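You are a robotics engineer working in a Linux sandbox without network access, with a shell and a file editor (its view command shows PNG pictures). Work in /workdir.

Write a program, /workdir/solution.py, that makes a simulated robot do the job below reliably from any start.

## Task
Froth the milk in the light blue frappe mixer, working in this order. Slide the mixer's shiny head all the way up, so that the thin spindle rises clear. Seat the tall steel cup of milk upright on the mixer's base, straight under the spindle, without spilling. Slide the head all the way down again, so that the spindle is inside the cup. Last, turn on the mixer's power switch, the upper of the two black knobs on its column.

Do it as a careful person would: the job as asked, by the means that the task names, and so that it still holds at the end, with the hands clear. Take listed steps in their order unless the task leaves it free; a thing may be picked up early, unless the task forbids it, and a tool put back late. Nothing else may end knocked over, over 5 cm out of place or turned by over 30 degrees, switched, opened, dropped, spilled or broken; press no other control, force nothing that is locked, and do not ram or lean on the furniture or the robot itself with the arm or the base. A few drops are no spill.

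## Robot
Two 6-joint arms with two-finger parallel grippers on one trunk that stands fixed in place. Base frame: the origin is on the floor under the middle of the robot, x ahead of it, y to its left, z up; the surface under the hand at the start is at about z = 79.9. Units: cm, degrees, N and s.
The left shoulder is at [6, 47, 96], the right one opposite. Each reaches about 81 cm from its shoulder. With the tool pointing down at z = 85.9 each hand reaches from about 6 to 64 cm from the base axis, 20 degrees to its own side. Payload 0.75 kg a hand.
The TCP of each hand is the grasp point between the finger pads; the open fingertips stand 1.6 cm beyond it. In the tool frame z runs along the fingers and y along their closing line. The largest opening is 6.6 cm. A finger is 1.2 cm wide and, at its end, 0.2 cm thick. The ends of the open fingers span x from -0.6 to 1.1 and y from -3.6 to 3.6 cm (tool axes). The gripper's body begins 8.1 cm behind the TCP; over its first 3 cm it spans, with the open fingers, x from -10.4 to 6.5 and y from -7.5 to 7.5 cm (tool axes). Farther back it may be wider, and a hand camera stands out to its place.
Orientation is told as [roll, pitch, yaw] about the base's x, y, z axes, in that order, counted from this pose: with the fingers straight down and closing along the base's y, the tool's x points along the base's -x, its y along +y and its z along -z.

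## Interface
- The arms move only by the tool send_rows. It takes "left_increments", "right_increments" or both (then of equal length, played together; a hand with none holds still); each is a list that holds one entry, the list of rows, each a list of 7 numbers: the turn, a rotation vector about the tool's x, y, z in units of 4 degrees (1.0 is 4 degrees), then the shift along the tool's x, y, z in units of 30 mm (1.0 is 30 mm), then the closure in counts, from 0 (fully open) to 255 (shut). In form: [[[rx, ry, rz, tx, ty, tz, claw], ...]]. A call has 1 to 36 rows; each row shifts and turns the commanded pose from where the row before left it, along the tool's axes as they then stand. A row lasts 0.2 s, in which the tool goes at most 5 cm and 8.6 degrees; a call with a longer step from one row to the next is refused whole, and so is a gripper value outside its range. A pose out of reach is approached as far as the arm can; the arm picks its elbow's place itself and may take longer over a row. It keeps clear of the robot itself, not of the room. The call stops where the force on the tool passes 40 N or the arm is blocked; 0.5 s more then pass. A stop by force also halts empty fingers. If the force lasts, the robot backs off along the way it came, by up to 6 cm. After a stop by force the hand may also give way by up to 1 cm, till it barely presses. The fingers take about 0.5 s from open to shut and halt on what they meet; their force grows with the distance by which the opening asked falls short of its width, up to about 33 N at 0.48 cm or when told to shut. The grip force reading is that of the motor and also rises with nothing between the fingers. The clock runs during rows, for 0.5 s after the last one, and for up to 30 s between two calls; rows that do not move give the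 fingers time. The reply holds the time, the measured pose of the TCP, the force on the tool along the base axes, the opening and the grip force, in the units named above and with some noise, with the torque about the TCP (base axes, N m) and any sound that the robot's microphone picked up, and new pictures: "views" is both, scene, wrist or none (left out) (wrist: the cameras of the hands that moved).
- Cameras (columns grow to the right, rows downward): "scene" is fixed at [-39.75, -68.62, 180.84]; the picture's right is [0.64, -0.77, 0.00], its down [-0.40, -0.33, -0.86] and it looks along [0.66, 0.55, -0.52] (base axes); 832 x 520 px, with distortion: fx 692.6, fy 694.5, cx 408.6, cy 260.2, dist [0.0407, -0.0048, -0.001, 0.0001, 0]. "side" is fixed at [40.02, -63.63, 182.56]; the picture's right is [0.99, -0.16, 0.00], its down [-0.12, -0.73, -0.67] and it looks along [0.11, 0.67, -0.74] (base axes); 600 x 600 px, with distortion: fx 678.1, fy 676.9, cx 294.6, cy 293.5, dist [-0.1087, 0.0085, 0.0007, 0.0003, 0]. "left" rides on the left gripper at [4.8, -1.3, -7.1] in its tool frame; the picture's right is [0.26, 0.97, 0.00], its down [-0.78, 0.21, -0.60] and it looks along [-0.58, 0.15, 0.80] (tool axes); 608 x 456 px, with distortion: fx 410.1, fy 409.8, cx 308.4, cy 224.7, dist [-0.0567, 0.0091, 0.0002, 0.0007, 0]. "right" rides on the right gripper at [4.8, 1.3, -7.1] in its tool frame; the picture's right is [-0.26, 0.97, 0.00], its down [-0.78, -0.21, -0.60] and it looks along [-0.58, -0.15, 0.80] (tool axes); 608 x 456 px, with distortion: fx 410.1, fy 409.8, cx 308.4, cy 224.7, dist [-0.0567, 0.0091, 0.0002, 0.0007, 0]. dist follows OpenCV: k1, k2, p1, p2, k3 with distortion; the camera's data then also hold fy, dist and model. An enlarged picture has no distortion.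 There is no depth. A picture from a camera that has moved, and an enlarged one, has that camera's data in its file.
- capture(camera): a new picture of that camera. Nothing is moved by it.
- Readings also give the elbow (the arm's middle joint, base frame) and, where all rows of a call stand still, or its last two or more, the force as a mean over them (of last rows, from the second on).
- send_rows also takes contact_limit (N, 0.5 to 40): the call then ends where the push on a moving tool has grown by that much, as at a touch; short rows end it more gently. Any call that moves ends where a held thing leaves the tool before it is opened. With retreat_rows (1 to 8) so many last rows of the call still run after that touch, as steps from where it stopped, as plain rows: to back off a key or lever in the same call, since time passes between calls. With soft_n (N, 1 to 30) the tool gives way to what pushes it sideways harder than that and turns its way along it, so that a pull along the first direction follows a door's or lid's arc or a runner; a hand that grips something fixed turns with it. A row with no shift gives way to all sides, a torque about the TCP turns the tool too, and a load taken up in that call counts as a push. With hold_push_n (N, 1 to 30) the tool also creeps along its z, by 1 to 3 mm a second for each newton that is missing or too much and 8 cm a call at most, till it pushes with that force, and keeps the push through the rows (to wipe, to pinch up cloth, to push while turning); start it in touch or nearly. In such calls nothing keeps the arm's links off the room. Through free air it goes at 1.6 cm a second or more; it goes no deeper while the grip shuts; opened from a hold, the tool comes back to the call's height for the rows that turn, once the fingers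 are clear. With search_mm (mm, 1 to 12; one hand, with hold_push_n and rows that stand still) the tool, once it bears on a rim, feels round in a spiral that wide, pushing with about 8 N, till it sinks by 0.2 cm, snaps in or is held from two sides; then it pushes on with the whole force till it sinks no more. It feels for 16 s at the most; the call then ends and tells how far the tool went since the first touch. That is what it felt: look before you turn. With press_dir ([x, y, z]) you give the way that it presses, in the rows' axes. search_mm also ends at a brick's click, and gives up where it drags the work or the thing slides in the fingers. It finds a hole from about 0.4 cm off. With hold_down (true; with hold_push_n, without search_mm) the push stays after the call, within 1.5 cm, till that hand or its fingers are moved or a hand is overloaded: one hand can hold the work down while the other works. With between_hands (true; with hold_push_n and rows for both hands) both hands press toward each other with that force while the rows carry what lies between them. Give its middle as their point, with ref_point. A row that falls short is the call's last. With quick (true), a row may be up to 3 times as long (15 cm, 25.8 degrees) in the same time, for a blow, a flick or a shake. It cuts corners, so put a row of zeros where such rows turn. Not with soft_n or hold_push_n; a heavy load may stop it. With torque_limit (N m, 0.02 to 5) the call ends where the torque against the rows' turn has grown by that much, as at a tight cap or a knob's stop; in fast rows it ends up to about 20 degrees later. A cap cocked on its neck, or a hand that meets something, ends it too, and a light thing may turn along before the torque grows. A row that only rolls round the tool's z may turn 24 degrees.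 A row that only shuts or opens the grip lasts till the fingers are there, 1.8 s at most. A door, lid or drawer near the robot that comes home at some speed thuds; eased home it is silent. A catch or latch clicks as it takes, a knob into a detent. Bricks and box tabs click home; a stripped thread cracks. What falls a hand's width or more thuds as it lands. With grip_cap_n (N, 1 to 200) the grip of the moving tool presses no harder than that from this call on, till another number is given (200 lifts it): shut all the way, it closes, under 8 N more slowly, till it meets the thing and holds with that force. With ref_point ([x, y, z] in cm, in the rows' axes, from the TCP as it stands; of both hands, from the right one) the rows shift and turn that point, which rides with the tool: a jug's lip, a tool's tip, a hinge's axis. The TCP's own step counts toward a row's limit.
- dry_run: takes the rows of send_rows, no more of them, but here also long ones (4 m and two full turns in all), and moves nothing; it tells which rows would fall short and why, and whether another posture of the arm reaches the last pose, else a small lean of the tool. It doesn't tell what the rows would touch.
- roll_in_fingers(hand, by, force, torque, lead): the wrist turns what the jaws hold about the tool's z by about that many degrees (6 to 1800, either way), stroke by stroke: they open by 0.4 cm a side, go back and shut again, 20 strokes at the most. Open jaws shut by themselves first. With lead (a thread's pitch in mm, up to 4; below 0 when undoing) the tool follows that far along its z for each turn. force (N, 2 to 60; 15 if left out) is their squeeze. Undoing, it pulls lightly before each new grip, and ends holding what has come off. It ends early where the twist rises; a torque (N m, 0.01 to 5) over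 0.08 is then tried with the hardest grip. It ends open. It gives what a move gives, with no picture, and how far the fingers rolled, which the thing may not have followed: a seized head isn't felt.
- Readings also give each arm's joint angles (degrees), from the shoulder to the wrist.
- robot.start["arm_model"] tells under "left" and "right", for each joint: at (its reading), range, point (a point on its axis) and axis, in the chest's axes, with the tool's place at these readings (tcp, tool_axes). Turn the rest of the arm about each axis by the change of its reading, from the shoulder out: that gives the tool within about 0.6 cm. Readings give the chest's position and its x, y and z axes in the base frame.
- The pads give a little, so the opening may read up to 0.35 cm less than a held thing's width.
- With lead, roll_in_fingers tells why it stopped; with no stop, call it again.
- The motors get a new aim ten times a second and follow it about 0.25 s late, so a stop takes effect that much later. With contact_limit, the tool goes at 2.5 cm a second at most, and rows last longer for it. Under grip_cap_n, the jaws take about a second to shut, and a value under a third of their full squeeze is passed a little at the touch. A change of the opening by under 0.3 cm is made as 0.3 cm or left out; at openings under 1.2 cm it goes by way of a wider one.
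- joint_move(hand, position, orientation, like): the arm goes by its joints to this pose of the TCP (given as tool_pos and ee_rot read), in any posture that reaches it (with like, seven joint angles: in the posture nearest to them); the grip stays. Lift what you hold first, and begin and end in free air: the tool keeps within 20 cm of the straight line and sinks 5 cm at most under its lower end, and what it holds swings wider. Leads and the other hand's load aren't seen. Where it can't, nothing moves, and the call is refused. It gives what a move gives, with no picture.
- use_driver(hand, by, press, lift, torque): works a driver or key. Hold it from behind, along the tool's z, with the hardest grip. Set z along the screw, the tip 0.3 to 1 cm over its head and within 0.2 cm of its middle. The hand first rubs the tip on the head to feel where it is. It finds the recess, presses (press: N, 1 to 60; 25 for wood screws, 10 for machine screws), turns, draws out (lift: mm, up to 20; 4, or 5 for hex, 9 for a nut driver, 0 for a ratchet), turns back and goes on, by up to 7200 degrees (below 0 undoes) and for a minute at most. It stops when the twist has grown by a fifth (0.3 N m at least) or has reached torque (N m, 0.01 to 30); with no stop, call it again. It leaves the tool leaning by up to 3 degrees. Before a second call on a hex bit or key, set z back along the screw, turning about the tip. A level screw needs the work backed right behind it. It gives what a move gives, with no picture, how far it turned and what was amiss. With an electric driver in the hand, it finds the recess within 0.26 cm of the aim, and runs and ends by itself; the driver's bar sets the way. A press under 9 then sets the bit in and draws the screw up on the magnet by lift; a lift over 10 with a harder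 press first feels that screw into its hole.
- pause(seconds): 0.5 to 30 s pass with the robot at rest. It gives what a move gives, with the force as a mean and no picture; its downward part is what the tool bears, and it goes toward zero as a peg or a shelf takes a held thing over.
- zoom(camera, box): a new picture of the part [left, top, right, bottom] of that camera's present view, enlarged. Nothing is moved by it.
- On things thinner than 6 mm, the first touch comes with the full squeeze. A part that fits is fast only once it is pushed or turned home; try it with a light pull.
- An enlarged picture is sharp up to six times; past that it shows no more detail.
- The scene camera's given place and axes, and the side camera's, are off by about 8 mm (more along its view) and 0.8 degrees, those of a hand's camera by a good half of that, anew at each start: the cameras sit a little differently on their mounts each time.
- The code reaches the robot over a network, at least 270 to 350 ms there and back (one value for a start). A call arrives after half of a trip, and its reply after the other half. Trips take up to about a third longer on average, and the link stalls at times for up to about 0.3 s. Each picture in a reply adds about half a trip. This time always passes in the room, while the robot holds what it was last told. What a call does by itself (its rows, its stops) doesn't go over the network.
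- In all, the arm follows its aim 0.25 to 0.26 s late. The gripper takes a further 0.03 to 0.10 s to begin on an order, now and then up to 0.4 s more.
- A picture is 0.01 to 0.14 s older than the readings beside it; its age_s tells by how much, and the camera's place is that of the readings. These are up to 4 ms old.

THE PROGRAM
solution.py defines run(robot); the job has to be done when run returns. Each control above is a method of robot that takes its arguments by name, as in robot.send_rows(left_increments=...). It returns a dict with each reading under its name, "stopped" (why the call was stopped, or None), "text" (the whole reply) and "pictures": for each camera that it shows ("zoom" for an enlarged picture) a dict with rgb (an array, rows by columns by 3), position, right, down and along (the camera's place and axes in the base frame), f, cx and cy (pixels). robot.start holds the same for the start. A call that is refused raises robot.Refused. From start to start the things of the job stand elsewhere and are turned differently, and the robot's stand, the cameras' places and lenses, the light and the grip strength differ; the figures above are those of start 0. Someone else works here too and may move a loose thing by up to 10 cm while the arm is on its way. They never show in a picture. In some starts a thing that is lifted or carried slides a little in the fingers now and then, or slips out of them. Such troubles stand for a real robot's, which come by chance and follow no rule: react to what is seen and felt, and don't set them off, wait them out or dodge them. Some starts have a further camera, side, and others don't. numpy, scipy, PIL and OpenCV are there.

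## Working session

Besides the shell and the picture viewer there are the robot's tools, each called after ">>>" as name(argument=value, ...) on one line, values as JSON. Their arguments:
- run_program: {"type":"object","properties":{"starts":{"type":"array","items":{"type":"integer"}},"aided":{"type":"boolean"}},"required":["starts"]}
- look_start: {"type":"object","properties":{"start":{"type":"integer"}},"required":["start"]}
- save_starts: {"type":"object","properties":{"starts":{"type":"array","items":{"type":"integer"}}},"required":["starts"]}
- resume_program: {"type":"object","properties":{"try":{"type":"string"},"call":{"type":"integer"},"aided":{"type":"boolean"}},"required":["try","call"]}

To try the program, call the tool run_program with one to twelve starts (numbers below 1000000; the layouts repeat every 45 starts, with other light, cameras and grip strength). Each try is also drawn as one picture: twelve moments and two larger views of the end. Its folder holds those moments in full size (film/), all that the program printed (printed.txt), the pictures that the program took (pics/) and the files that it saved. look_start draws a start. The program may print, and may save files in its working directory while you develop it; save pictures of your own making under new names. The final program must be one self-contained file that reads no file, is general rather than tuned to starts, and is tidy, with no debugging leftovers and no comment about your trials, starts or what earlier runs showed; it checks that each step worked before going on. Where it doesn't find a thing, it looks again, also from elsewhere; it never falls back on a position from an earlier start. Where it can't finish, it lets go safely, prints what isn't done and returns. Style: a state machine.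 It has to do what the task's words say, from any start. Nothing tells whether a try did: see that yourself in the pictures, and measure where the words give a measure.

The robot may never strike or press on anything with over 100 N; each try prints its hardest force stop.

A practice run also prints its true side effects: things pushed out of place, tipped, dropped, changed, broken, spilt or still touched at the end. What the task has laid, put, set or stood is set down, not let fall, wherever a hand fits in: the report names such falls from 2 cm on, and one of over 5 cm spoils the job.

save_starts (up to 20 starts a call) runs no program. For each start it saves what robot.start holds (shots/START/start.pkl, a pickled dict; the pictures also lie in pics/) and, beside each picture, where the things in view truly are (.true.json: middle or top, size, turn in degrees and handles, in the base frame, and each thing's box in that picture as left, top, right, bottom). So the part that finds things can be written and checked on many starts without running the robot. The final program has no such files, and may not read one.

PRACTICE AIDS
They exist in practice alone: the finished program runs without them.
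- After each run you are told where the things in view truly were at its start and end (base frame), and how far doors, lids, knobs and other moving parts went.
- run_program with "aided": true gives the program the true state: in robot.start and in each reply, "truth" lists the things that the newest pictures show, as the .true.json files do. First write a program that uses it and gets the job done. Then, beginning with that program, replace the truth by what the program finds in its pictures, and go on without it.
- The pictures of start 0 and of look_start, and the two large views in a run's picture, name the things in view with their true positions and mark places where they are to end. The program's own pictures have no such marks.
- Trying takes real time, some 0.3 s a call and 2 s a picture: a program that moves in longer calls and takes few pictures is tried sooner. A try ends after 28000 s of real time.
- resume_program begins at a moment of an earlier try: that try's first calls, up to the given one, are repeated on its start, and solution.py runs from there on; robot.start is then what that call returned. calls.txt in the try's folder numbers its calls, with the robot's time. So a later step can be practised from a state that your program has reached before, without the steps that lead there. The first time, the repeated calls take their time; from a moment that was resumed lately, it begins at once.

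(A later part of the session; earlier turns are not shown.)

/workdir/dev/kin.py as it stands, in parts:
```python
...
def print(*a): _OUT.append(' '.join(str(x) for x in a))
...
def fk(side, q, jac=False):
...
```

```bash
cd /workdir && cat dev/wrap.py dev/x1.py an11.py ed.py; ls dev runs; cat runs/013_start6/out.txt | head -60
```

```text
# ---- development wrapper
import pickle, sys, traceback
np.set_printoptions(suppress=True, linewidth=250, precision=2)
_OUT, _LOG, _S = [], [], {}
def note(*a): _OUT.append(' '.join(str(x) for x in a))
def _chain():
    f, out = sys._getframe(2), []
    while f:
        if f.f_code.co_name not in ('run', 'inner', 'send', 'follow', '<module>') and isinstance(f.f_locals.get('self'), (Job, Arm)): out.append(f.f_code.co_name)
        f = f.f_back
    return '<'.join(out[:2])
def _truth(r):
    T = {t['name']: t for t in r.get('truth') or []}; out = ''
    if 'M' not in _S and 'mixer cup stand' in T:
        d = np.array(T['power switch of the frappe mixer']['pivot']) - T['mixer head']['handles'][0]
        _S['M'] = frame(turn(EZ, bearing(d) - bearing([18.7, -9.5])), T['mixer cup stand']['top'])
    if 'tall mixer cup' in T:
        c = T['tall mixer cup']; out += ' C%s t%s h%d' % (at(inv(_S['M']), np.array(c['centre']) + 1.65 * heading(c.get('yaw', 0)) - 5.75 * EZ).round(1), c.get('tilt'), wrap(c.get('yaw', 0) + 180 - bearing(_S['M'][:, 0])))
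    if 'mixer head' in T: out += ' H%.1f' % (12 - T['mixer head']['now'])
    if 'power switch of the frappe mixer' in T: out += ' K%s' % T['power switch of the frappe mixer']['now']
    return out
def _wrap(owner, name, after):
    old = getattr(owner, name) if owner else globals()[name]
    def inner(*a, **k):
        r = old(*a, **k); after(r, *a); return r
    setattr(owner, name, inner) if owner else globals().__setitem__(name, inner)
def _sent(ok, a, cmds):
    r = a.reply; tag = _chain()
    _LOG.append(dict(tag=tag, side=a.side, q=a.measured, goal=a.goal, cmd=solve_joints(a.shoulder, a.command), sense=a.sense, r={k: v for k, v in r.items() if k != 'pictures'}))
    if a.mixer is None: return
    note('%5.1f' % r['t'], a.side[0], tag, a.pose[:3, 3].round(1), 'e', (a.pose - a.pose_at(a.goal))[:3, 3].round(1), 'F', a.read('contact_force').round().astype(int), 'w', a.opening, 'q', a.measured.round().astype(int), _truth(r), (r['stopped'] or '')[:150])
_wrap(Arm, 'send', _sent)
def _looked(v, a, s):
    _S['n'] = _S.get('n', 0) + 1
    note('  look', _S['n'], a.side[0], len(a.sightings), 'dq', a.errors[:6].round(1), 'off', (v.pose @ inv(a.mount) - a.pose)[:3, 3].round(2))
    _LOG.append(dict(tag='view', n=_S['n'], side=a.side, pose=v.pose, pic=a.reply['pictures'][a.side], mount=a.finger_mount, w=a.opening, q=a.measured, screens=s))
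_wrap(Arm, 'look', _looked)
_wrap(None, 'find_cups', lambda r, *a: note('  cups', *['%.2f %s' % x for x in r]))
_wrap(None, 'handle_votes', lambda r, *a: note('  handle', HANDLE_ANGLES[r.argmax()], '%.1f' % r.max()))
_wrap(None, 'head_lift', lambda r, *a: note('  lift %.2f %.2f' % r))
_wrap(None, 'knob_angle', lambda r, *a: note('  knob %d %d' % r))
for _s in list(State)[:-1]: _wrap(Job, _s.name.lower(), lambda r, j, _s=_s: note('==', _s.name, '->', r.name))
def body(job): job.run()
def run(robot):
    note(_truth(robot.start)); job = Job(robot)
    try: body(job)
    except Exception: print(traceback.format_exc()[-700:])
    finally:
        print([v for v in job.visits.values()], 'stops', sum(1 for e in _LOG if e.get('r', {}).get('stopped')))
        open('out.txt', 'w').write('\n'.join(' '.join(l.split()).replace('[ ', '[') for l in _OUT) + '\n'); pickle.dump(_LOG, open('log.pkl', 'wb'))
def _pull(self, grasp, end):
    arm = self.arm
    q0 = solve_joints(arm.shoulder, arm.command)
    for j, d in enumerate((0.5, 0.8, 0.5, 1.5, 1.0, 2.0)):
        for k in (1, -1, 0):
            arm.send([links(arm.shoulder, q0 + k * d * np.eye(6)[j] + [0, -0.7, 0.7, 0, 0, 0])[2]] * 2)
    for i in range(3): arm.send([arm.command])
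    arm.relax()
    for i in range(6):
        if not arm.send([shifted(arm.command, EZ * 0.5 * k) for k in range(1, 13)], soft_n=5): break
    raise GiveUp('x')
Job.pull_bar = _pull
Job.withdraw = lambda s, a: None
import sys,pickle; sys.path.insert(0,'dev')
from kin import fk
import numpy as np
np.set_printoptions(suppress=True,linewidth=200,precision=1,floatmode='fixed',sign=' ')
L=[e for e in pickle.load(open(sys.argv[1]+'/log.pkl','rb')) if e['tag']!='view']
TA=[];E=[]
for i,e in enumerate(L):
    s=e['side']; w=np.r_[e['r'][s+'_contact_force'],e['r'][s+'_ft_torque']]; tau=-fk('right',e['q'],True).T@w
    if not e['r']['stopped'] and i<30: TA.append(tau);E.append(e['cmd']-e['q'])
    if 'pull' in e['tag'] and i<int(sys.argv[2]) and not e['r']['stopped']: print(e['q'],'d',e['cmd']-e['q'],'tau',tau,'w',w,[t['now'] for t in e['r']['truth'] if t['name']=='mixer head'])
TA=np.array(TA);E=np.array(E)
for j in range(6):
    c=np.polyfit(E[:,j],TA[:,j],1); print(j,'K %.2f b %.2f res %.2f'%(*c,(TA[:,j]-np.polyval(c,E[:,j])).std()))
print([e['r']['stopped'] for e in L if e['r']['stopped']][0])
import glob
def sub(a,b,f=None):
    fs=[f] if f else [x for x in sorted(glob.glob('/workdir/src/*.py')) if a in open(x).read()]
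    assert len(fs)==1,(len(fs),a)
    s=open(fs[0]).read(); assert s.count(a)==1,(s.count(a),a); open(fs[0],'w').write(s.replace(a,b))
def between(start,end,new):
    fs=[x for x in sorted(glob.glob('/workdir/src/*.py')) if start in open(x).read()]
    assert len(fs)==1,(len(fs),start)
    s=open(fs[0]).read(); i=s.index(start); j=s.index(end,i+1) if end else len(s); open(fs[0],'w').write(s[:i]+new+s[j:])
dev:
e1.py
e2.py
e3.py
e4.py
e5.py
e6.py
e7.py
e8.py
kin.py
main.py
vis0.py
wrap.py
x1.py

runs:
004_start13
005_start13
006_start13
007_start11
007_start13
008_start13
008_start18
009_start13
009_start18
010_start18
011_start13
011_start33
012_start17
012_start29
012_start39
012_start6
013_start6
014_start6
C[-12.6 16.8 -2.9] t0 h82 H0.0 K0.0
5.3 r travel<look_at [-31.8 -18.6 29.7] e [-0.1 -0.1 0.4] F [7 7 6] w 6.6 q [52 -21 108 -11 59 18] C[-12.6 16.8 -2.9] t0 h82 H0.0 K0.0
look 1 r 1 dq [0.2 -0.1 -0.1 -0.8 -2. -0.9] off [-0.03 -0.02 -0.11]
8.8 r travel<look_at [-27.8 -2.7 26.8] e [-0. -0. 0.2] F [-5 -13 -4] w 6.6 q [64 5 91 -29 48 85] C[-12.6 16.8 -2.9] t0 h82 H0.0 K0.0
look 2 r 2 dq [0.1 -0. -0.1 -0.9 -2.4 -0.9] off [-0.02 0.09 -0.16]
13.0 r travel<look_at [-22.7 -20.1 24.4] e [0.1 0.1 0.2] F [8 12 3] w 6.6 q [44 -10 109 -24 46 -5] C[-12.6 16.8 -2.9] t0 h82 H0.0 K0.0
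look 3 r 3 dq [0. 0. -0.1 -0.9 -2.5 -1.1] off [0.07 -0.1 -0.01]
16.1 r travel<look_at [-18.7 -12.5 20.2] e [0.2 0.1 0.4] F [-8 -5 1] w 6.6 q [43 4 103 -9 31 15] C[-12.6 16.8 -2.9] t0 h82 H0.0 K0.0
look 4 r 4 dq [0. 0. -0. -0.9 -2.7 -1.1] off [-0.05 -0.12 0.06]
== FIND_MIXER -> RAISE_HEAD
21.2 r travel<slide_head [-15.6 -0.8 26.3] e [-0.1 0.2 0.4] F [-9 -16 -2] w 6.6 q [61 23 82 -82 48 9] C[-12.6 16.8 -2.9] t0 h82 H0.0 K0.0
22.8 r grip<slide_head [-15.6 -0.8 26.3] e [-0. 0.3 0.4] F [-6 -12 -1] w 4.39 q [61 23 82 -82 48 9] C[-12.6 16.8 -2.9] t0 h82 H0.0 K0.0
24.8 r line<slide_head [-11.8 -0.2 25.1] e [-0. 0.1 0.2] F [-11 -14 -1] w 4.39 q [58 28 75 -81 45 7] C[-12.6 16.8 -2.9] t0 h82 H0.0 K0.0
26.9 r line<slide_head [-9. 0.3 24.1] e [0. -0.1 -0. ] F [-13 -16 -1] w 4.39 q [55 33 68 -78 43 4] C[-12.6 16.8 -2.9] t0 h82 H0.0 K0.0
28.5 r grip<slide_head [-8.9 0.3 24.2] e [0.1 0.1 0.2] F [-12 -17 -1] w 1.15 q [55 33 68 -78 42 3] C[-12.6 16.8 -2.9] t0 h82 H0.0 K0.0
31.1 r line<pull_bar [-8.9 0.3 24.3] e [-0. -0. -2.9] F [7 6 -12] w 1.15 q [56 34 70 -88 44 11] C[-12.6 16.8 -2.9] t0 h82 H0.0 K0.0
33.5 r line<pull_bar [-8.8 0.4 26.3] e [0.1 0.1 -3.9] F [-6 -9 -19] w 1.15 q [56 34 71 -98 45 17] C[-12.6 16.8 -2.9] t0 h82 H2.1 K0.0
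35.5 r line<pull_bar [-8.7 0.4 28.1] e [0. 0. 0.] F [0 1 1] w 1.13 q [56 34 71 -105 47 21] C[-12.6 16.8 -2.9] t0 h82 H3.9 K0.0 stopped in row 6 (right hand): the force on the tool passed its limit at 40 N (the readings are from after the stop); the commanded pose is now the me
37.5 r line<pull_bar [-8.6 0.4 28. ] e [0.3 0.1 -3. ] F [-4 2 -18] w 1.13 q [56 33 70 -101 46 19] C[-12.6 16.8 -2.9] t0 h82 H3.9 K0.0
40.1 r line<pull_bar [-8.4 0.5 29.7] e [0. 0. 0.] F [-4 -3 -1] w 1.08 q [56 34 70 -110 48 24] C[-12.6 16.8 -2.9] t0 h82 H5.6 K0.0 stopped in row 8 (right hand): the force on the tool passed its limit at 40 N (the readings are from after the stop); the commanded pose is now the me
42.1 r line<pull_bar [-8.4 0.5 29.7] e [0.5 0.2 -2.9] F [3 8 -20] w 1.08 q [56 34 69 -108 47 22] C[-12.6 16.8 -2.9] t0 h82 H5.6 K0.0
44.3 r line<pull_bar [-8.3 0.6 30.9] e [0. 0. 0.] F [1 2 0] w 1.06 q [55 34 69 -115 49 26] C[-12.6 16.8 -2.9] t0 h82 H6.7 K0.0 stopped in row 8 (right hand): the force on the tool passed its limit at 40 N (the readings are from after the stop); the commanded pose is now the me
46.3 r line<pull_bar [-8.3 0.6 30.8] e [0.6 0.3 -3. ] F [5 5 -21] w 1.06 q [55 34 69 -113 48 25] C[-12.6 16.8 -2.9] t0 h82 H6.7 K0.0
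48.2 r line<pull_bar [-8.2 0.6 31.6] e [0. 0. 0.] F [3 1 1] w 1.06 q [55 35 69 -117 49 27] C[-12.6 16.8 -2.9] t0 h82 H7.4 K0.0 stopped in row 6 (right hand): the force on the tool passed its limit at 40 N (the readings are from after the stop); the commanded pose is now the me
50.2 r line<pull_bar [-8.2 0.6 31.6] e [0.7 0.3 -2.9] F [7 6 -18] w 1.03 q [55 34 68 -114 49 25] C[-12.6 16.8 -2.9] t0 h82 H7.4 K0.0
52.4 r line<pull_bar [-8.2 0.7 32.4] e [0. 0. 0.] F [1 1 0] w 1.03 q [55 35 68 -120 50 28] C[-12.6 16.8 -2.9] t0 h82 H8.2 K0.0 stopped in row 7 (right hand): the force on the tool passed its limit at 40 N (the readings are from after the stop); the commanded pose is now the me
54.4 r line<pull_bar [-8.1 0.6 32.3] e [0.8 0.3 -2.9] F [6 7 -21] w 1.03 q [55 35 67 -117 49 26] C[-12.6 16.8 -2.9] t0 h82 H8.2 K0.0
56.4 r line<pull_bar [-8.1 0.7 33.1] e [0. 0. 0.] F [1 0 0] w 1.01 q [55 35 67 -121 50 28] C[-12.6 16.8 -2.9] t0 h82 H8.9 K0.0 stopped in row 7 (right hand): the force on the tool passed its limit at 40 N (the readings are from after the stop); the commanded pose is now the me
58.4 r line<pull_bar [-8.1 0.6 33.1] e [0.8 0.3 -2.9] F [19 22 -16] w 1.01 q [55 35 67 -120 50 28] C[-12.6 16.8 -2.9] t0 h82 H8.8 K0.0
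60.1 r relax<slide_head [-8.1 0.7 33.1] e [-0. 0. 0.] F [-1 -1 -6] w 1.01 q [55 35 67 -119 50 27] C[-12.6 16.8 -2.9] t0 h82 H8.8 K0.0
61.7 r grip<slide_head [-8.1 0.8 33. ] e [-0. 0.2 -0.1] F [8 12 -3] w 4.42 q [55 35 67 -119 49 27] C[-12.6 16.8 -2.9] t0 h82 H8.8 K0.0
64.3 r line<slide_head [-16. -1. 32.2] e [-0.3 -0.1 0.9] F [11 15 -2] w 4.42 q [62 24 88 -122 60 35] C[-12.6 16.8 -2.9] t0 h82 H8.8 K0.0
69.5 r travel<look_at [-24.3 -14.4 29.8] e [-0.1 -0.2 0.8] F [-9 -8 -7] w 4.42 q [46 -9 99 -6 48 12] C[-12.6 16.8 -2.9] t0 h82 H8.8 K0.0
72.4 r grip<look_at [-24.3 -14.3 29.8] e [-0.1 -0.2 0.8] F [-1 -1 0] w 6.6 q [46 -9 99 -6 48 12] C[-12.6 16.8 -2.9] t0 h82 H8.8 K0.0
look 5 r 5 dq [0. 0. -0.1 -0.9 -2.6 -1.1] off [-0.01 -0.04 0.13]
lift 0.68 8.85
== RAISE_HEAD -> RAISE_HEAD
77.4 r travel<slide_head [-16. -1.2 32.8] e [-0.2 -0.1 0.9] F [-6 -15 0] w 6.6 q [62 22 86 -114 56 30] C[-12.6 16.8 -2.9] t0 h82 H8.8 K0.0
79.0 r grip<slide_head [-16. -1.2 32.8] e [-0.3 -0.1 0.9] F [-6 -14 -1] w 4.39 q [62 22 86 -114 56 30] C[-12.6 16.8 -2.9] t0 h82 H8.8 K0.0
81.0 r line<slide_head [-12.1 -0.4 33.4] e [-0.2 -0.2 1. ] F [-12 -16 -3] w 4.39 q [58 27 77 -113 51 27] C[-12.6 16.8 -2.9] t0 h82 H8.8 K0.0
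82.5 r settle<slide_head [-11.9 -0.3 32.7] e [0. -0. 0.3] F [-4 -9 3] w 4.39 q [58 28 77 -113 52 27] C[-12.6 16.8 -2.9] t0 h82 H8.8 K0.0
84.5 r line<slide_head [-9. 0.4 32.5] e [0. 0. -0.3] F [-13 -17 -1] w 4.39 q [56 32 69 -111 48 24] C[-12.6 16.8 -2.9] t0 h82 H8.8 K0.0
86.1 r grip<slide_head [-8.8 0.4 33. ] e [0.1 0. 0.4] F [-3 -4 3] w 1.15 q [56 32 68 -112 48 23] C[-12.6 16.8 -2.9] t0 h82 H8.8 K0.0
88.4 r line<pull_bar [-8.5 0.6 33. ] e [0. 0. 0.] F [-2 -2 -1] w 1.08 q [55 34 68 -118 50 27] C[-12.6 16.8 -2.9] t0 h82 H8.8 K0.0 stopped in row 8 (right hand): the force on the tool passed its limit at 40 N (the readings are from after the stop); the commanded pose is now the me
90.4 r line<pull_bar [-8.5 0.6 33. ] e [0.4 0.2 -3. ] F [-12 -15 -24] w 1.08 q [55 34 68 -118 50 27] C[-12.6 16.8 -2.9] t0 h82 H8.8 K0.0
91.6 r line<pull_bar [-8.5 0.6 33. ] e [0. 0. 0.] F [-1 -2 0] w 1.08 q [55 34 68 -118 50 27] C[-12.6 16.8 -2.9] t0 h82 H8.8 K0.0 stopped in row 2 (right hand): the force on the tool passed its limit at 40 N (the readings are from after the stop); the commanded pose is now the me
93.8 r line<pull_bar [-8.5 0.6 33. ] e [0.5 0.4 -3. ] F [2 7 -20] w 1.08 q [55 34 68 -118 50 27] C[-12.6 16.8 -2.9] t0 h82 H8.9 K0.0
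95.5 r line<pull_bar [-8.3 0.6 33.2] e [0. 0. 0.] F [-1 -2 -1] w 1.06 q [55 35 68 -122 51 30] C[-12.6 16.8 -2.9] t0 h82 H9.0 K0.0 stopped in row 5 (right hand): the force on the tool passed its limit at 40 N (the readings are from after the stop); the commanded pose is now the me
97.0 r line<pull_bar [-8.4 0.6 33.2] e [0. 0. 0.] F [2 -2 0] w 1.06 q [55 34 68 -120 50 28] C[-12.6 16.8 -2.9] t0 h82 H9.0 K0.0 stopped in row 4 (right hand): the force on the tool passed its limit at 40 N (the readings are from after the stop); the commanded pose is now the me
98.6 r line<pull_bar [-8.4 0.6 33.2] e [0. 0. 0.] F [3 4 1] w 1.06 q [55 34 68 -119 49 27] C[-12.6 16.8 -2.9] t0 h82 H9.0 K0.0 stopped in row 5 (right hand): the force on the tool passed its limit at 40 N (the readings are from after the stop); the commanded pose is now the me
100.3 r line<pull_bar [-8.4 0.5 33.2] e [0. 0. 0.] F [5 4 0] w 1.06 q [55 34 68 -118 49 27] C[-12.6 16.8 -2.9] t0 h82 H9.0 K0.0 stopped in row 5 (right hand): the force on the tool passed its limit at 40 N (the readings are from after the stop); the commanded pose is now the me
101.8 r line<pull_bar [-8.4 0.5 33.2] e [0. 0. 0.] F [4 1 1] w 1.06 q [55 34 68 -118 49 27] C[-12.6 16.8 -2.9] t0 h82 H9.0 K0.0 stopped in row 4 (right hand): the force on the tool passed its limit at 40 N (the readings are from after the stop); the commanded pose is now the me
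103.4 r line<pull_bar [-8.4 0.5 33.2] e [0. 0. 0.] F [4 4 0] w 1.06 q [55 34 68 -118 49 27] C[-12.6 16.8 -2.9] t0 h82 H9.0 K0.0 stopped in row 4 (right hand): the force on the tool passed its limit at 40 N (the readings are from after the stop); the commanded pose is now the me
105.0 r line<pull_bar [-8.4 0.5 33.2] e [0. 0. 0.] F [4 2 0] w 1.06 q [55 33 68 -118 49 27] C[-12.6 16.8 -2.9] t0 h82 H9.0 K0.0 stopped in row 5 (right hand): the force on the tool passed its limit at 40 N (the readings are from after the stop); the commanded pose is now the me
106.8 r line<pull_bar [-8.4 0.5 33.2] e [0. 0. 0.] F [5 5 1] w 1.06 q [55 33 68 -117 48 26] C[-12.6 16.8 -2.9] t0 h82 H9.0 K0.0 stopped in row 5 (right hand): the force on the tool passed its limit at 40 N (the readings are from after the stop); the commanded pose is now the me
108.4 r line<pull_bar [-8.4 0.5 33.2] e [0. 0. 0.] F [6 5 0] w 1.06 q [55 33 68 -118 48 27] C[-12.6 16.8 -2.9] t0 h82 H9.0 K0.0 stopped in row 5 (right hand): the force on the tool passed its limit at 40 N (the readings are from after the stop); the commanded pose is now the me
110.1 r line<pull_bar [-8.4 0.5 33.2] e [0. 0. 0.] F [5 4 0] w 1.06 q [55 33 68 -117 48 26] C[-12.6 16.8 -2.9] t0 h82 H9.0 K0.0 stopped in row 5 (right hand): the force on the tool passed its limit at 40 N (the readings are from after the stop); the commanded pose is now the me
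111.7 r relax<slide_head [-8.4 0.5 33.2] e [-0. -0. -0.] F [3 1 -3] w 1.06 q [55 33 68 -117 48 26] C[-12.6 16.8 -2.9] t0 h82 H8.9 K0.0
113.2 r grip<slide_head [-8.4 0.4 33.3] e [0. -0.1 0. ] F [0 -2 -3] w 4.37 q [55 33 68 -117 49 26] C[-12.6 16.8 -2.9] t0 h82 H8.9 K0.0
115.8 r line<slide_head [-16.3 -1.6 32.7] e [-0.2 -0.3 1. ] F [10 16 -2] w 4.37 q [62 22 88 -120 60 34] C[-12.6 16.8 -2.9] t0 h82 H8.9 K0.0
```

```bash
cd /workdir && sed -n 1,80p dev/kin.py; cat runs/014_start6/out.txt | sed -n 14,60p | cut -c1-170
```

```text
import math
import pickle
import numpy as np
from scipy.spatial.transform import Rotation as Rot

DOWN = np.diag([-1.0, 1.0, -1.0])

def rot(axis, deg):
    return Rot.from_rotvec(np.radians(deg) * np.asarray(axis, float)).as_matrix()
EX, EY, EZ = np.eye(3)
def frame(R=None, p=None):
    T = np.eye(4)
    if R is not None: T[:3, :3] = R
    if p is not None: T[:3, 3] = p
    return T
def aim(az, pitch, roll=0.0):
    return rot(EZ, az) @ rot(EY, pitch - 90) @ DOWN @ rot(EZ, roll)
def rv(R): return np.degrees(Rot.from_matrix(R).as_rotvec())
def read_pose(r, s):
    return frame(Rot.from_euler('xyz', r[s + '_ee_rot'], degrees=True).as_matrix() @ DOWN, r[s + '_tool_pos'])
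def between(A, B, t):
    w = Rot.from_matrix(A[:3, :3].T @ B[:3, :3]).as_rotvec()
    return frame(A[:3, :3] @ Rot.from_rotvec(w * t).as_matrix(), A[:3, 3] * (1 - t) + B[:3, 3] * t)
LOG = []
_OUT = []
def print(*a): _OUT.append(' '.join(str(x) for x in a))
class Arm:
    def __init__(self, robot, side):
        self.robot, self.side = robot, side
        self.sh = np.array([6, 47 if side == 'left' else -47, 96.0])
        self.r = robot.start
        self.cmd = read_pose(robot.start, side)
        self.claw = 0
    @property
    def pose(self): return read_pose(self.r, self.side)
    def az(self, p): return math.degrees(math.atan2(p[1] - self.sh[1], p[0] - self.sh[0]))
    def go(self, targets, cm=4.0, deg=8.0, claw=None, still=0, tag='', **kw):
        if isinstance(targets, np.ndarray): targets = [targets]
        if claw is not None: self.claw = claw
        rows = []; cur = self.cmd
        for T in targets:
            n = max(1, math.ceil(np.linalg.norm(T[:3, 3] - cur[:3, 3]) / cm), math.ceil(np.linalg.norm(rv(cur[:3, :3].T @ T[:3, :3])) / deg))
            a = cur
            for i in range(1, n + 1):
                nx = between(a, T, i / n); d = np.linalg.inv(cur) @ nx
                rows.append([*(rv(d[:3, :3]) / 4).tolist(), *(d[:3, 3] / 3).tolist(), self.claw]); cur = nx
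        rows += [[0, 0, 0, 0, 0, 0, self.claw]] * still
        self.cmd = cur
        while rows:
            k = dict(kw)
            if len(rows) > 36: k.pop('views', None)
            self.r = self.robot.send_rows(**{self.side + '_increments': [rows[:36]]}, **k); rows = rows[36:]
            if self.r['stopped']:
                self.cmd = self.pose
                break
        self.show(tag)
        return self.r
    def show(self, tag=''):
        r, s = self.r, self.side
        P = self.pose
        print(tag, s[0], 't', r['t'], 'pos', P[:3, 3], 'err', (P[:3, 3] - self.cmd[:3, 3]).round(2), rv(P[:3, :3] @ self.cmd[:3, :3].T).round(1), 'F', r[s + '_contact_force'], 'w', r[s + '_grip_width'], r[s + '_grip_force'], 'q', np.round(r[s + '_joint angles']).astype(int)[[0,1,3,4,5,6]], 'C', [truths(r).get('tall mixer cup', {}).get(k) for k in ('centre','tilt','yaw')], 'H', truths(r).get('mixer head', {}).get('now'), (r['stopped'] or '')[:90])
        LOG.append(dict(tag=tag, side=s, cmd=self.cmd.copy(), r=r))
def save():
    open('out.txt','w').write('\n'.join(_OUT)+'\n')
    pickle.dump(LOG, open('log.pkl', 'wb'))
def truths(r): return {t['name']: t for t in r.get('truth') or []}
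def mixer_frame(T):
    st = np.array(T['mixer cup stand']['top']); d = np.array(T['power switch of the frappe mixer']['pivot']) - T['mixer head']['handles'][0]
    yaw = math.degrees(math.atan2(d[1], d[0]) - math.atan2(-9.5, 18.7))
    return frame(rot(EZ, yaw), st)
def at(M, p): return np.asarray(p, float) @ M[:3, :3].T + M[:3, 3]
UPPER, FORE, HAND, BEND = 30.59, 30.0, 20.0, 11.25
def fk(side, q, jac=False):
    s = -1 if side == 'left' else 1
    p = np.array([6, -47.0 * s, 96.0]); R = rot(EZ, s * q[0]); ax = [(s * EZ, p), (R[:, 1], p)]
    p = p + R @ rot(EY, q[1] + BEND) @ EZ * UPPER; ax.append((R[:, 1], p))
    R = R @ rot(EY, q[1] + q[2]); p = p + R[:, 2] * FORE; ax.append((s * R[:, 2], p))
    R = R @ rot(EZ, s * q[3]); ax.append((R[:, 1], p))
    R = R @ rot(EY, q[4]); ax.append((s * R[:, 2], p))
    R = R @ rot(EZ, s * q[5]); p = p + R[:, 2] * HAND
27.1 r line<slide_head [-8.9 0.3 24. ] e [0.1 -0. -0.1] F [-12 -15 -1] w 4.39 q [55 33 68 -79 42 4] C[-12.6 16.8 -2.9] t0 h82 H0.0 K0.0
28.7 r grip<slide_head [-8.8 0.4 24.2] e [0.1 0. 0.2] F [-7 -8 1] w 1.15 q [55 33 68 -78 42 4] C[-12.6 16.8 -2.9] t0 h82 H0.0 K0.0
29.9 r _pull<slide_head [-8.8 0.3 24.2] e [0.1 0. 0.2] F [0 -7 1] w 1.15 q [55 33 68 -79 42 4] C[-12.6 16.8 -2.9] t0 h82 H0.0 K0.0
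31.1 r _pull<slide_head [-8.8 0.4 24.2] e [0.1 0. 0.1] F [7 13 6] w 1.15 q [55 33 68 -79 42 4] C[-12.6 16.8 -2.9] t0 h82 H0.0 K0.0
32.3 r _pull<slide_head [-8.8 0.4 24.2] e [0.1 0. 0.2] F [-1 -2 1] w 1.15 q [55 33 68 -79 42 4] C[-12.6 16.8 -2.9] t0 h82 H0.0 K0.0
33.5 r _pull<slide_head [-8.8 0.4 24.2] e [0.1 0. 0.2] F [3 7 7] w 1.15 q [55 33 68 -79 42 4] C[-12.6 16.8 -2.9] t0 h82 H0.0 K0.0
34.6 r _pull<slide_head [-8.8 0.3 24.1] e [0.1 0. 0.1] F [4 4 -2] w 1.15 q [55 33 68 -79 42 3] C[-12.6 16.8 -2.9] t0 h82 H0.0 K0.0
35.8 r _pull<slide_head [-8.8 0.3 24.2] e [0.1 0. 0.2] F [-4 -11 -1] w 1.15 q [55 33 68 -78 42 3] C[-12.6 16.8 -2.9] t0 h82 H0.0 K0.0
37.0 r _pull<slide_head [-8.8 0.3 24.2] e [0.1 0. 0.2] F [6 8 5] w 1.15 q [55 33 68 -79 42 3] C[-12.6 16.8 -2.9] t0 h82 H0.0 K0.0
38.2 r _pull<slide_head [-8.8 0.4 24.2] e [0.1 0. 0.2] F [-9 -15 -4] w 1.15 q [55 33 68 -78 42 3] C[-12.6 16.8 -2.9] t0 h82 H0.0 K0.0
39.4 r _pull<slide_head [-8.8 0.4 24.2] e [0.1 0. 0.2] F [0 -1 2] w 1.15 q [55 33 68 -78 42 3] C[-12.6 16.8 -2.9] t0 h82 H0.0 K0.0
40.6 r _pull<slide_head [-8.8 0.3 24.2] e [0.1 0. 0.2] F [1 0 2] w 1.15 q [55 33 68 -78 42 3] C[-12.6 16.8 -2.9] t0 h82 H0.0 K0.0
41.8 r _pull<slide_head [-8.8 0.4 24.2] e [0.1 0. 0.2] F [-2 -4 0] w 1.13 q [55 33 68 -78 42 3] C[-12.6 16.8 -2.9] t0 h82 H0.0 K0.0
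42.9 r _pull<slide_head [-8.8 0.4 24.2] e [0.1 0. 0.2] F [-4 -5 0] w 1.13 q [55 33 68 -78 42 3] C[-12.6 16.8 -2.9] t0 h82 H0.0 K0.0
44.1 r _pull<slide_head [-8.8 0.3 24.2] e [0.1 0. 0.2] F [2 2 2] w 1.13 q [55 33 68 -78 42 3] C[-12.6 16.8 -2.9] t0 h82 H0.0 K0.0
45.3 r _pull<slide_head [-8.7 0.4 24.1] e [0.1 0.1 0.1] F [-4 0 4] w 1.13 q [55 33 68 -78 42 3] C[-12.6 16.8 -2.9] t0 h82 H0.0 K0.0
46.5 r _pull<slide_head [-8.7 0.4 24.1] e [0.1 0.1 0.1] F [-1 3 4] w 1.13 q [55 33 68 -78 42 3] C[-12.6 16.8 -2.9] t0 h82 H0.0 K0.0
47.7 r _pull<slide_head [-8.8 0.4 24.2] e [0.1 0. 0.2] F [2 8 5] w 1.15 q [55 33 68 -78 42 4] C[-12.6 16.8 -2.9] t0 h82 H0.0 K0.0
48.8 r _pull<slide_head [-8.8 0.4 24.2] e [0.1 0. 0.2] F [-3 -2 2] w 1.13 q [55 33 68 -78 42 2] C[-12.6 16.8 -2.9] t0 h82 H0.0 K0.0
50.0 r _pull<slide_head [-8.8 0.4 24.2] e [0.1 0. 0.2] F [0 -2 2] w 1.13 q [55 33 68 -78 42 2] C[-12.6 16.8 -2.9] t0 h82 H0.0 K0.0
51.0 r _pull<slide_head [-8.8 0.4 24.2] e [0.1 0. 0.2] F [-2 -1 2] w 1.13 q [55 33 68 -78 42 2] C[-12.6 16.8 -2.9] t0 h82 H0.0 K0.0
52.0 r _pull<slide_head [-8.8 0.4 24.2] e [0.1 0. 0.2] F [-2 -1 2] w 1.13 q [55 33 68 -78 42 2] C[-12.6 16.8 -2.9] t0 h82 H0.0 K0.0
53.0 r _pull<slide_head [-8.8 0.4 24.2] e [0.1 0. 0.2] F [-1 0 3] w 1.13 q [55 33 68 -78 42 2] C[-12.6 16.8 -2.9] t0 h82 H0.0 K0.0
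54.6 r relax<_pull [-8.8 0.4 24.2] e [0. -0. -0.] F [-8 -13 -5] w 1.13 q [55 33 68 -78 42 2] C[-12.6 16.8 -2.9] t0 h82 H0.0 K0.0
56.6 r _pull<slide_head [-8.7 0.4 24.2] e [0. 0. 0.] F [1 4 1] w 1.13 q [55 34 65 -71 43 -4] C[-12.6 16.8 -2.9] t0 h82 H0.0 K0.0 stopped in row 7 (right hand): the force 
```

```bash
cd /workdir && sed -n 80,90p dev/kin.py; cat > an12.py <<'E'
import sys,pickle; sys.path.insert(0,'dev')
from kin import fk
import numpy as np
np.set_printoptions(suppress=True,linewidth=200,precision=2,floatmode='fixed',sign=' ')
L=[e for e in pickle.load(open(sys.argv[1]+'/log.pkl','rb')) if e['tag']!='view']
for i,e in enumerate(L[int(sys.argv[2]):int(sys.argv[3])]):
    if e['r']['stopped']: print('stop');continue
    s=e['side']; w=np.r_[e['r'][s+'_contact_force'],e['r'][s+'_ft_torque']]; tau=-fk('right',e['q'],True).T@w
    print(e['q'][:3],'d',e['cmd']-e['q'],'tau',tau)
E
python3 an12.py runs/014_start6 4 31; python3 an12.py runs/013_start6 8 22
```

```text
    R = R @ rot(EZ, s * q[5]); p = p + R[:, 2] * HAND
    if jac:
        return np.array([np.r_[np.cross(a, p - o) / 100, a] for a, o in ax]).T
    return frame(R, p)
def ik_near(side, T, q):
    q = np.array(q, float)
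    for _ in range(60):
        P = fk(side, q); J = fk(side, q, True)
        e = np.r_[(T[:3, 3] - P[:3, 3]) / 100, np.radians(rv(T[:3, :3] @ P[:3, :3].T))]
        d = np.degrees(np.linalg.solve(J.T @ J + 1e-6 * np.eye(6), J.T @ e))
        q += d * min(1, 10 / (abs(d).max() + 1e-9))
[ 61.23  22.54  81.79] d [-0.07 -0.17 -0.20 -0.17 -0.29  0.78] tau [ 2.55  1.40 -2.85 -0.79 -2.63  0.04]
[ 61.24  22.70  81.60] d [-0.08 -0.33 -0.01 -0.07 -0.32  0.72] tau [ 2.11  1.26 -1.94 -0.60 -1.90 -0.02]
[ 57.89  28.35  74.58] d [-0.40 -0.09 -0.51  0.47 -0.66 -0.21] tau [ 2.17  1.16 -2.91 -0.76 -2.84  0.01]
[ 55.26  33.14  68.46] d [-0.18 -0.04 -0.84  0.75 -0.03 -0.47] tau [ 1.74  1.08 -2.87 -0.62 -2.78  0.06]
[ 55.23  33.23  68.06] d [-0.16 -0.13 -0.44  0.56 -0.07 -0.11] tau [ 0.65  1.56 -0.85 -0.08 -1.45  0.07]
[ 55.25  33.20  68.16] d [ 0.33 -0.79  0.16  0.78 -0.10 -0.23] tau [ 3.08  1.28 -0.07  0.02 -0.95 -0.07]
[ 55.22  33.20  68.26] d [-0.64 -0.80  0.06  1.04  0.04 -0.45] tau [-2.63  1.99  4.06  0.90  1.89 -0.14]
[ 55.22  33.23  68.20] d [-0.14 -0.82  0.12  1.00  0.00 -0.30] tau [ 0.25  0.88  0.20  0.13 -0.07 -0.00]
[ 55.24  33.25  68.27] d [-0.16 -0.04  0.05  1.40 -0.02 -0.67] tau [-1.56  3.94  3.90  1.04  0.82 -0.01]
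[ 55.21  33.21  68.13] d [-0.13 -1.61  0.19  0.60 -0.02  0.14] tau [ 0.58 -1.78 -0.18  0.01  0.07 -0.04]
[ 55.22  33.19  68.12] d [-0.14 -0.78  0.21  0.56 -0.04  0.20] tau [ 2.67  0.64 -1.62 -0.41 -1.49 -0.04]
[ 55.19  33.14  68.21] d [-0.11 -0.73  0.61  0.62  0.10  0.16] tau [-0.69  1.95  3.02  0.90  0.82  0.02]
[ 55.20  33.22  68.01] d [-0.12 -0.82 -0.19  0.34 -0.00  0.32] tau [ 2.55 -0.44 -3.58 -0.70 -2.16  0.16]
[ 55.21  33.21  68.03] d [-0.13 -0.80  0.29  0.35 -0.01  0.30] tau [ 0.64  1.34  0.70  0.28 -0.56  0.02]
[ 55.17  33.21  67.88] d [-0.09 -0.80  0.44  1.24 -0.03  0.65] tau [ 0.76  0.96  0.71  0.50 -0.34  0.17]
[ 55.24  33.32  67.86] d [-0.16 -0.92  0.47 -1.22 -0.17  0.46] tau [ 0.62  0.59 -0.48 -0.40 -0.34 -0.21]
[ 55.24  33.32  67.86] d [-0.16 -0.91  0.46  0.28 -0.20  0.55] tau [ 0.79  0.95 -0.44  0.03 -0.88  0.05]
[ 55.27  33.32  67.91] d [-0.19 -0.91  0.42  0.48  0.68  0.34] tau [-0.28  1.15  1.38  0.28  0.74 -0.06]
[ 55.16  33.35  67.74] d [-0.08 -0.94  0.59 -0.12 -0.98  0.77] tau [-1.63  2.60  1.19  0.49 -0.20  0.16]
[ 55.16  33.35  67.72] d [-0.08 -0.94  0.60 -0.14  0.02  0.80] tau [-2.48  2.58  2.08  0.50  1.17  0.01]
[ 55.21  33.35  67.78] d [-0.13 -0.94  0.54  0.10 -0.14  1.91] tau [-2.44  2.16  2.74  1.03  1.07  0.39]
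[ 55.20  33.34  67.82] d [-0.12 -0.93  0.50  0.23 -0.13 -0.43] tau [-0.49  1.73  0.61 -0.02 -0.06 -0.21]
[ 55.20  33.35  67.81] d [-0.12 -0.94  0.52  0.23 -0.12  1.15] tau [ 0.23  1.61  0.80  0.51  0.09  0.25]
[ 55.20  33.35  67.81] d [-0.12 -0.94  0.52  0.23 -0.12  1.15] tau [-0.69  1.39  0.63  0.37  0.28  0.20]
[ 55.20  33.35  67.81] d [-0.12 -0.94  0.52  0.23 -0.12  1.15] tau [-0.57  1.14  0.44  0.26  0.23  0.16]
[ 55.20  33.35  67.81] d [-0.12 -0.94  0.52  0.23 -0.12  1.15] tau [-0.56  1.73  1.01  0.49  0.35  0.22]
[ 55.18  33.35  67.69] d [ 0.02 -1.19 -0.25 -0.16  0.06  0.27] tau [ 1.80 -1.30 -3.62 -0.91 -1.76 -0.01]
[ 55.27  33.18  68.01] d [-0.21 -0.14 -0.29  0.13 -0.45  0.24] tau [ 3.08  1.47 -2.87 -0.53 -3.05  0.09]
[ 55.75  33.58  70.24] d [ 0.25 -3.58 -1.17 -2.57  0.44  0.52] tau [ 0.58 -9.12 -4.51 -1.73  1.07 -0.17]
[ 56.01  33.62  70.74] d [ 0.16 -3.94 -1.59 -3.69  0.49  0.49] tau [  1.19 -11.13  -9.46  -3.46   0.11  -0.23]
stop
[ 55.95  33.49  69.73] d [-0.09 -3.88 -1.27 -2.75 -0.32  0.64] tau [ -2.39 -11.79  -7.96  -2.55   1.37  -0.04]
stop
[ 55.70  33.89  69.05] d [ 0.34 -4.17 -1.01 -1.91 -0.04  0.09] tau [ -2.36 -14.03  -8.03  -2.47   2.59  -0.09]
stop
[ 55.45  34.14  68.67] d [ 0.44 -4.24 -1.11 -1.28 -0.04 -0.42] tau [ -0.69 -15.32  -9.09  -2.62   2.99   0.00]
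stop
[ 55.39  34.32  67.90] d [ 0.38 -4.28 -0.68 -2.28  0.03  0.44] tau [  0.25 -13.38  -7.57  -2.16   2.35   0.05]
stop
[ 55.15  34.65  67.45] d [ 0.48 -4.42 -0.70 -1.58  0.06  0.27] tau [ -0.26 -15.06  -8.51  -2.36   2.71  -0.01]
stop
```

```bash
cd /workdir && cat > an13.py <<'E'
import sys,pickle; sys.path.insert(0,'dev')
from kin import fk
import numpy as np
from scipy.optimize import least_squares
np.set_printoptions(suppress=True,linewidth=200,precision=2,floatmode='fixed',sign=' ')
L=[e for d in sys.argv[1:] for e in pickle.load(open(d+'/log.pkl','rb')) if e['tag']!='view' and not e['r']['stopped']]
W=np.array([np.r_[e['r'][e['side']+'_contact_force'],e['r'][e['side']+'_ft_torque']] for e in L])
J=np.array([fk('right',e['q'],True) for e in L]); E=np.array([e['cmd']-e['q'] for e in L]); Q=np.array([e['q'] for e in L])
def model(x):
    tau=E*x[:6]+x[6:12]
    tau[:,1]+=x[12]*np.sin(np.radians(Q[:,1]+11.25))
    Lm=np.diag([x[13]**2]*3+[x[14]**2]*3)
    return -np.linalg.solve(J@J.transpose(0,2,1)+Lm,(J@tau[...,None]))[...,0]
for l0 in ((0.01,0.01),(0.02,1),(0.05,3)):
    r=least_squares(lambda x:((model(x)-W)*[1,1,1,10,10,10]).ravel(),np.r_[3,3,3,.3,.3,.3,np.zeros(7),l0],loss='soft_l1')
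    print(r.x,(model(r.x)-W).std(0),W.std(0),len(L))
for a,b in list(zip(model(r.x),W))[-28:]: print(a,b)
E
python3 an13.py runs/013_start6 runs/014_start6
```

```text
[ 3.85  3.56  3.65  5.73  6.25  9.03  1.10  1.32 -3.54 -1.85  7.13  0.26  4.98  0.10  9.16] [ 4.76  6.94  3.36  0.15  0.23  0.30] [  9.33  11.93   7.24   0.15   0.25   0.31] 119
[ 3.85  3.56  3.65  5.73  6.25  9.03  1.10  1.31 -3.54 -1.85  7.13  0.26  4.98 -0.10  9.16] [ 4.76  6.94  3.36  0.15  0.23  0.30] [  9.33  11.93   7.24   0.15   0.25   0.31] 119
[ 3.85  3.56  3.65  5.73  6.25  9.03  1.10  1.31 -3.54 -1.85  7.13  0.26  4.98  0.10  9.16] [ 4.76  6.94  3.36  0.15  0.23  0.30] [  9.33  11.93   7.24   0.15   0.25   0.31] 119
[-6.88 -6.67  1.84  0.02 -0.04  0.02] [-8.50 -6.40  0.50 -0.26  0.34 -0.08]
[-7.11 -6.37 -0.61 -0.05  0.02  0.07] [ -8.60 -15.40  -1.40  -0.04  -0.05  -0.04]
[-4.91 -4.19 -0.44 -0.05  0.01  0.06] [ -5.90 -11.70  -0.70   0.04   0.04   0.08]
[-12.75 -10.06   0.23   0.01   0.00   0.04] [-10.90 -15.00  -1.50  -0.10  -0.10  -0.38]
[-8.33 -5.68  0.56  0.03  0.00  0.06] [-12.50 -14.90  -1.30  -0.15  -0.11  -0.36]
[-5.63 -3.47  1.11  0.00  0.00  0.06] [-7.00 -7.60  0.80 -0.12 -0.12 -0.23]
[ 5.47  2.94  0.65  0.01 -0.00  0.05] [ 0.50 -6.70  1.00  0.16  0.08  0.35]
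[ 1.35  6.50  0.71  0.01 -0.01  0.05] [ 7.10 13.20  5.50  0.01  0.07 -0.42]
[ 4.33  5.49  0.75  0.00 -0.01  0.06] [-1.10 -2.20  0.70  0.12 -0.13  0.30]
[ 0.73  2.23  3.71  0.02 -0.02  0.06] [ 2.80  6.70  7.40 -0.11  0.06 -0.36]
[ 7.49  8.38 -2.25 -0.02 -0.01  0.06] [ 4.10  3.70 -2.00 -0.05 -0.20 -0.47]
[ 2.90  4.26  0.61 -0.02 -0.00  0.06] [ -4.40 -10.60  -0.90   0.13   0.09   0.38]
[ 7.11  8.22  1.95 -0.02 -0.00  0.06] [ 5.50  7.60  4.60 -0.13 -0.09 -0.42]
[-0.20  1.49 -0.82 -0.03  0.00  0.07] [ -9.40 -15.40  -3.70   0.01  -0.14   0.50]
[ 3.16  4.62  0.51 -0.02  0.00  0.06] [-0.40 -0.90  2.00 -0.12 -0.07 -0.39]
[ 7.49  7.78  2.09 -0.10 -0.04  0.08] [ 1.00 -0.20  1.60 -0.20 -0.23 -0.21]
[-1.94  0.46 -1.41  0.04  0.07  0.04] [-2.40 -4.30  0.00  0.27  0.25  0.33]
[ 3.00  4.19  0.48 -0.05 -0.00  0.06] [-3.50 -4.90  0.40 -0.03 -0.16 -0.05]
[11.06 13.90  0.88 -0.02  0.00  0.09] [ 2.50  2.20  2.20  0.15  0.12  0.37]
[-3.86 -4.43 -0.03 -0.06  0.00  0.03] [-4.50 -0.30  3.70 -0.22 -0.15 -0.29]
[ 5.09  6.25  0.34 -0.04  0.01  0.07] [-1.20  3.00  4.10  0.13  0.02  0.49]
[ 3.81  4.88  0.54 -0.17 -0.02  0.10] [ 2.30  7.90  5.20 -0.50 -0.01 -0.28]
[ 4.04  5.10  0.40  0.06  0.02  0.03] [-2.90 -2.10  1.80  0.27  0.02  0.16]
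[ 4.36  5.36  0.57 -0.10 -0.01  0.08] [-0.20 -1.60  2.30 -0.11 -0.10  0.44]
[ 4.36  5.36  0.57 -0.10 -0.01  0.08] [-1.50 -0.90  1.90 -0.07 -0.08  0.43]
[ 4.36  5.36  0.57 -0.10 -0.01  0.08] [-1.50 -1.10  1.50 -0.04 -0.03  0.41]
[ 4.36  5.36  0.57 -0.10 -0.01  0.08] [-0.70 -0.40  2.60 -0.09 -0.06  0.43]
[ 1.09  2.02 -2.86  0.00  0.02  0.06] [ -8.50 -12.70  -4.70   0.14  -0.09   0.38]
```

```bash
cd /workdir && cat > an13.py <<'E'
import sys,pickle; sys.path.insert(0,'dev')
from kin import fk
import kin
import numpy as np
np.set_printoptions(suppress=True,linewidth=200,precision=2,floatmode='fixed',sign=' ')
L=[e for e in pickle.load(open(sys.argv[1]+'/log.pkl','rb')) if e['tag']!='view']
n=0
for p,e in zip(L,L[1:]):
    if e['r']['stopped'] or e['r']['right_grip_width']<2: continue
    F=np.array(e['r']['right_contact_force'])
    kin.HAND=20; J=fk('right',e['q'],True); kin.HAND=0; Jw=fk('right',e['q'],True)
    if n<22: print((e['q']-p['q'])[:3],e['sense'].astype(int),'tcp',-J[:3,:3].T@F,'wrist',-Jw[:3,:3].T@F, 'T',-J[3:,3:].T@e['r']['right_ft_torque'])
    n+=1
E
python3 an13.py runs/013_start6
```

```text
[ 11.81  25.74 -16.46] [ 1  1 -1 -1 -1  1] tcp [ 1.74 -0.15 -4.01] wrist [ 0.55  2.32 -1.54] T [-0.10 -0.40 -0.05]
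[-19.70 -14.43  18.27] [-1 -1  1  1 -1 -1] tcp [-2.00 -0.11  4.09] wrist [-0.86 -2.58  1.62] T [ 0.04 -0.15  0.02]
[-1.50 13.46 -6.04] [-1  1 -1  1 -1  1] tcp [-0.56  1.22 -1.68] wrist [-0.52  2.43 -0.47] T [-0.05 -0.43 -0.03]
[ 18.20  18.71 -21.54] [ 1  1 -1 -1  1 -1] tcp [ 2.56  1.12 -3.06] wrist [-0.03  2.31 -1.87] T [ 0.10 -0.02  0.03]
[-0.02  0.04 -0.06] [ 1  1 -1 -1  1 -1] tcp [ 2.16  1.23 -1.96] wrist [ 0.20  2.02 -1.17] T [-0.05  0.08 -0.04]
[-3.43  5.73 -6.94] [-1  1 -1  1 -1 -1] tcp [ 1.23  1.17 -2.79] wrist [-0.98  2.33 -1.63] T [ 0.07 -0.37  0.03]
[-2.39  4.77 -6.36] [-1  1 -1  1 -1 -1] tcp [ 1.78  1.16 -2.95] wrist [-0.70  2.49 -1.62] T [ 0.06 -0.38  0.05]
[ 0.02  0.02 -0.01] [ 0  0  0  0  0  0] tcp [-2.37 -4.82 -1.04] wrist [-0.32 -3.72  0.06] T [-0.06 -0.36 -0.05]
[  6.59 -11.05  20.63] [ 1 -1  1  0  1  1] tcp [-1.41 -4.83  0.20] wrist [ 1.03 -3.65  1.38] T [ 0.14  0.45  0.07]
[-15.70 -32.82  11.88] [-1  1 -1  1 -1 -1] tcp [ 0.07 -1.15 -4.76] wrist [-0.08  1.54 -2.07] T [ 0.07 -0.13  0.00]
[-0.03  0.08 -0.06] [-1  1 -1  1 -1 -1] tcp [-0.18  0.31 -0.12] wrist [-0.14  0.49  0.06] T [ 0.07 -0.03  0.06]
[ 15.99  30.81 -13.16] [ 1  1 -1 -1  1  1] tcp [ 3.40  2.93 -1.07] wrist [ 0.79  2.47 -1.53] T [-0.10  0.44 -0.06]
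[ 0.03 -0.02 -0.01] [ 1  1 -1 -1  1  1] tcp [ 3.10  2.37 -1.42] wrist [ 0.58  2.03 -1.76] T [ 0.12  0.23  0.03]
[-3.63  4.72 -8.99] [-1  1 -1  1 -1 -1] tcp [ 1.80  2.30 -1.94] wrist [-0.78  2.08 -2.16] T [ 0.08 -0.36  0.03]
[-0.08  0.99 -0.30] [-1  1 -1 -1  1 -1] tcp [ 1.88  3.64  0.80] wrist [ 0.39  2.97  0.12] T [-0.15  0.41 -0.10]
[-2.27  4.59 -7.78] [-1  1 -1  1 -1 -1] tcp [ 2.07  3.10 -1.28] wrist [-0.66  2.73 -1.65] T [ 0.06 -0.39  0.04]
[ 0.01  0.05 -0.06] [ 0  0  0  0  0  0] tcp [ 0.96 -1.61 -1.24] wrist [ 0.63 -1.25 -0.89] T [-0.15  0.42 -0.13]
[  6.57 -11.06  20.16] [ 1 -1  1 -1  1  1] tcp [-2.11 -4.88  0.31] wrist [ 0.56 -3.77  1.43] T [-0.07  0.41 -0.00]
[-15.42 -31.47  11.15] [-1 -1  1  1 -1 -1] tcp [-1.00  0.12  4.80] wrist [-0.49 -2.94  1.74] T [ 0.12 -0.44  0.05]
[ 0.01 -0.03  0.03] [-1 -1  1  1 -1 -1] tcp [ 0.16  0.14 -0.05] wrist [ 0.11  0.23  0.03] T [ 0.06  0.04  0.05]
[ 15.56  32.32 -13.70] [ 1  1 -1 -1  1  1] tcp [ 2.35  3.16 -1.19] wrist [-0.23  2.63 -1.72] T [-0.15  0.19 -0.10]
[ 0.07  0.11 -0.02] [ 1  1 -1 -1  1  1] tcp [ 2.75  2.32 -1.14] wrist [ 0.48  1.94 -1.53] T [ 0.11  0.30  0.03]
```

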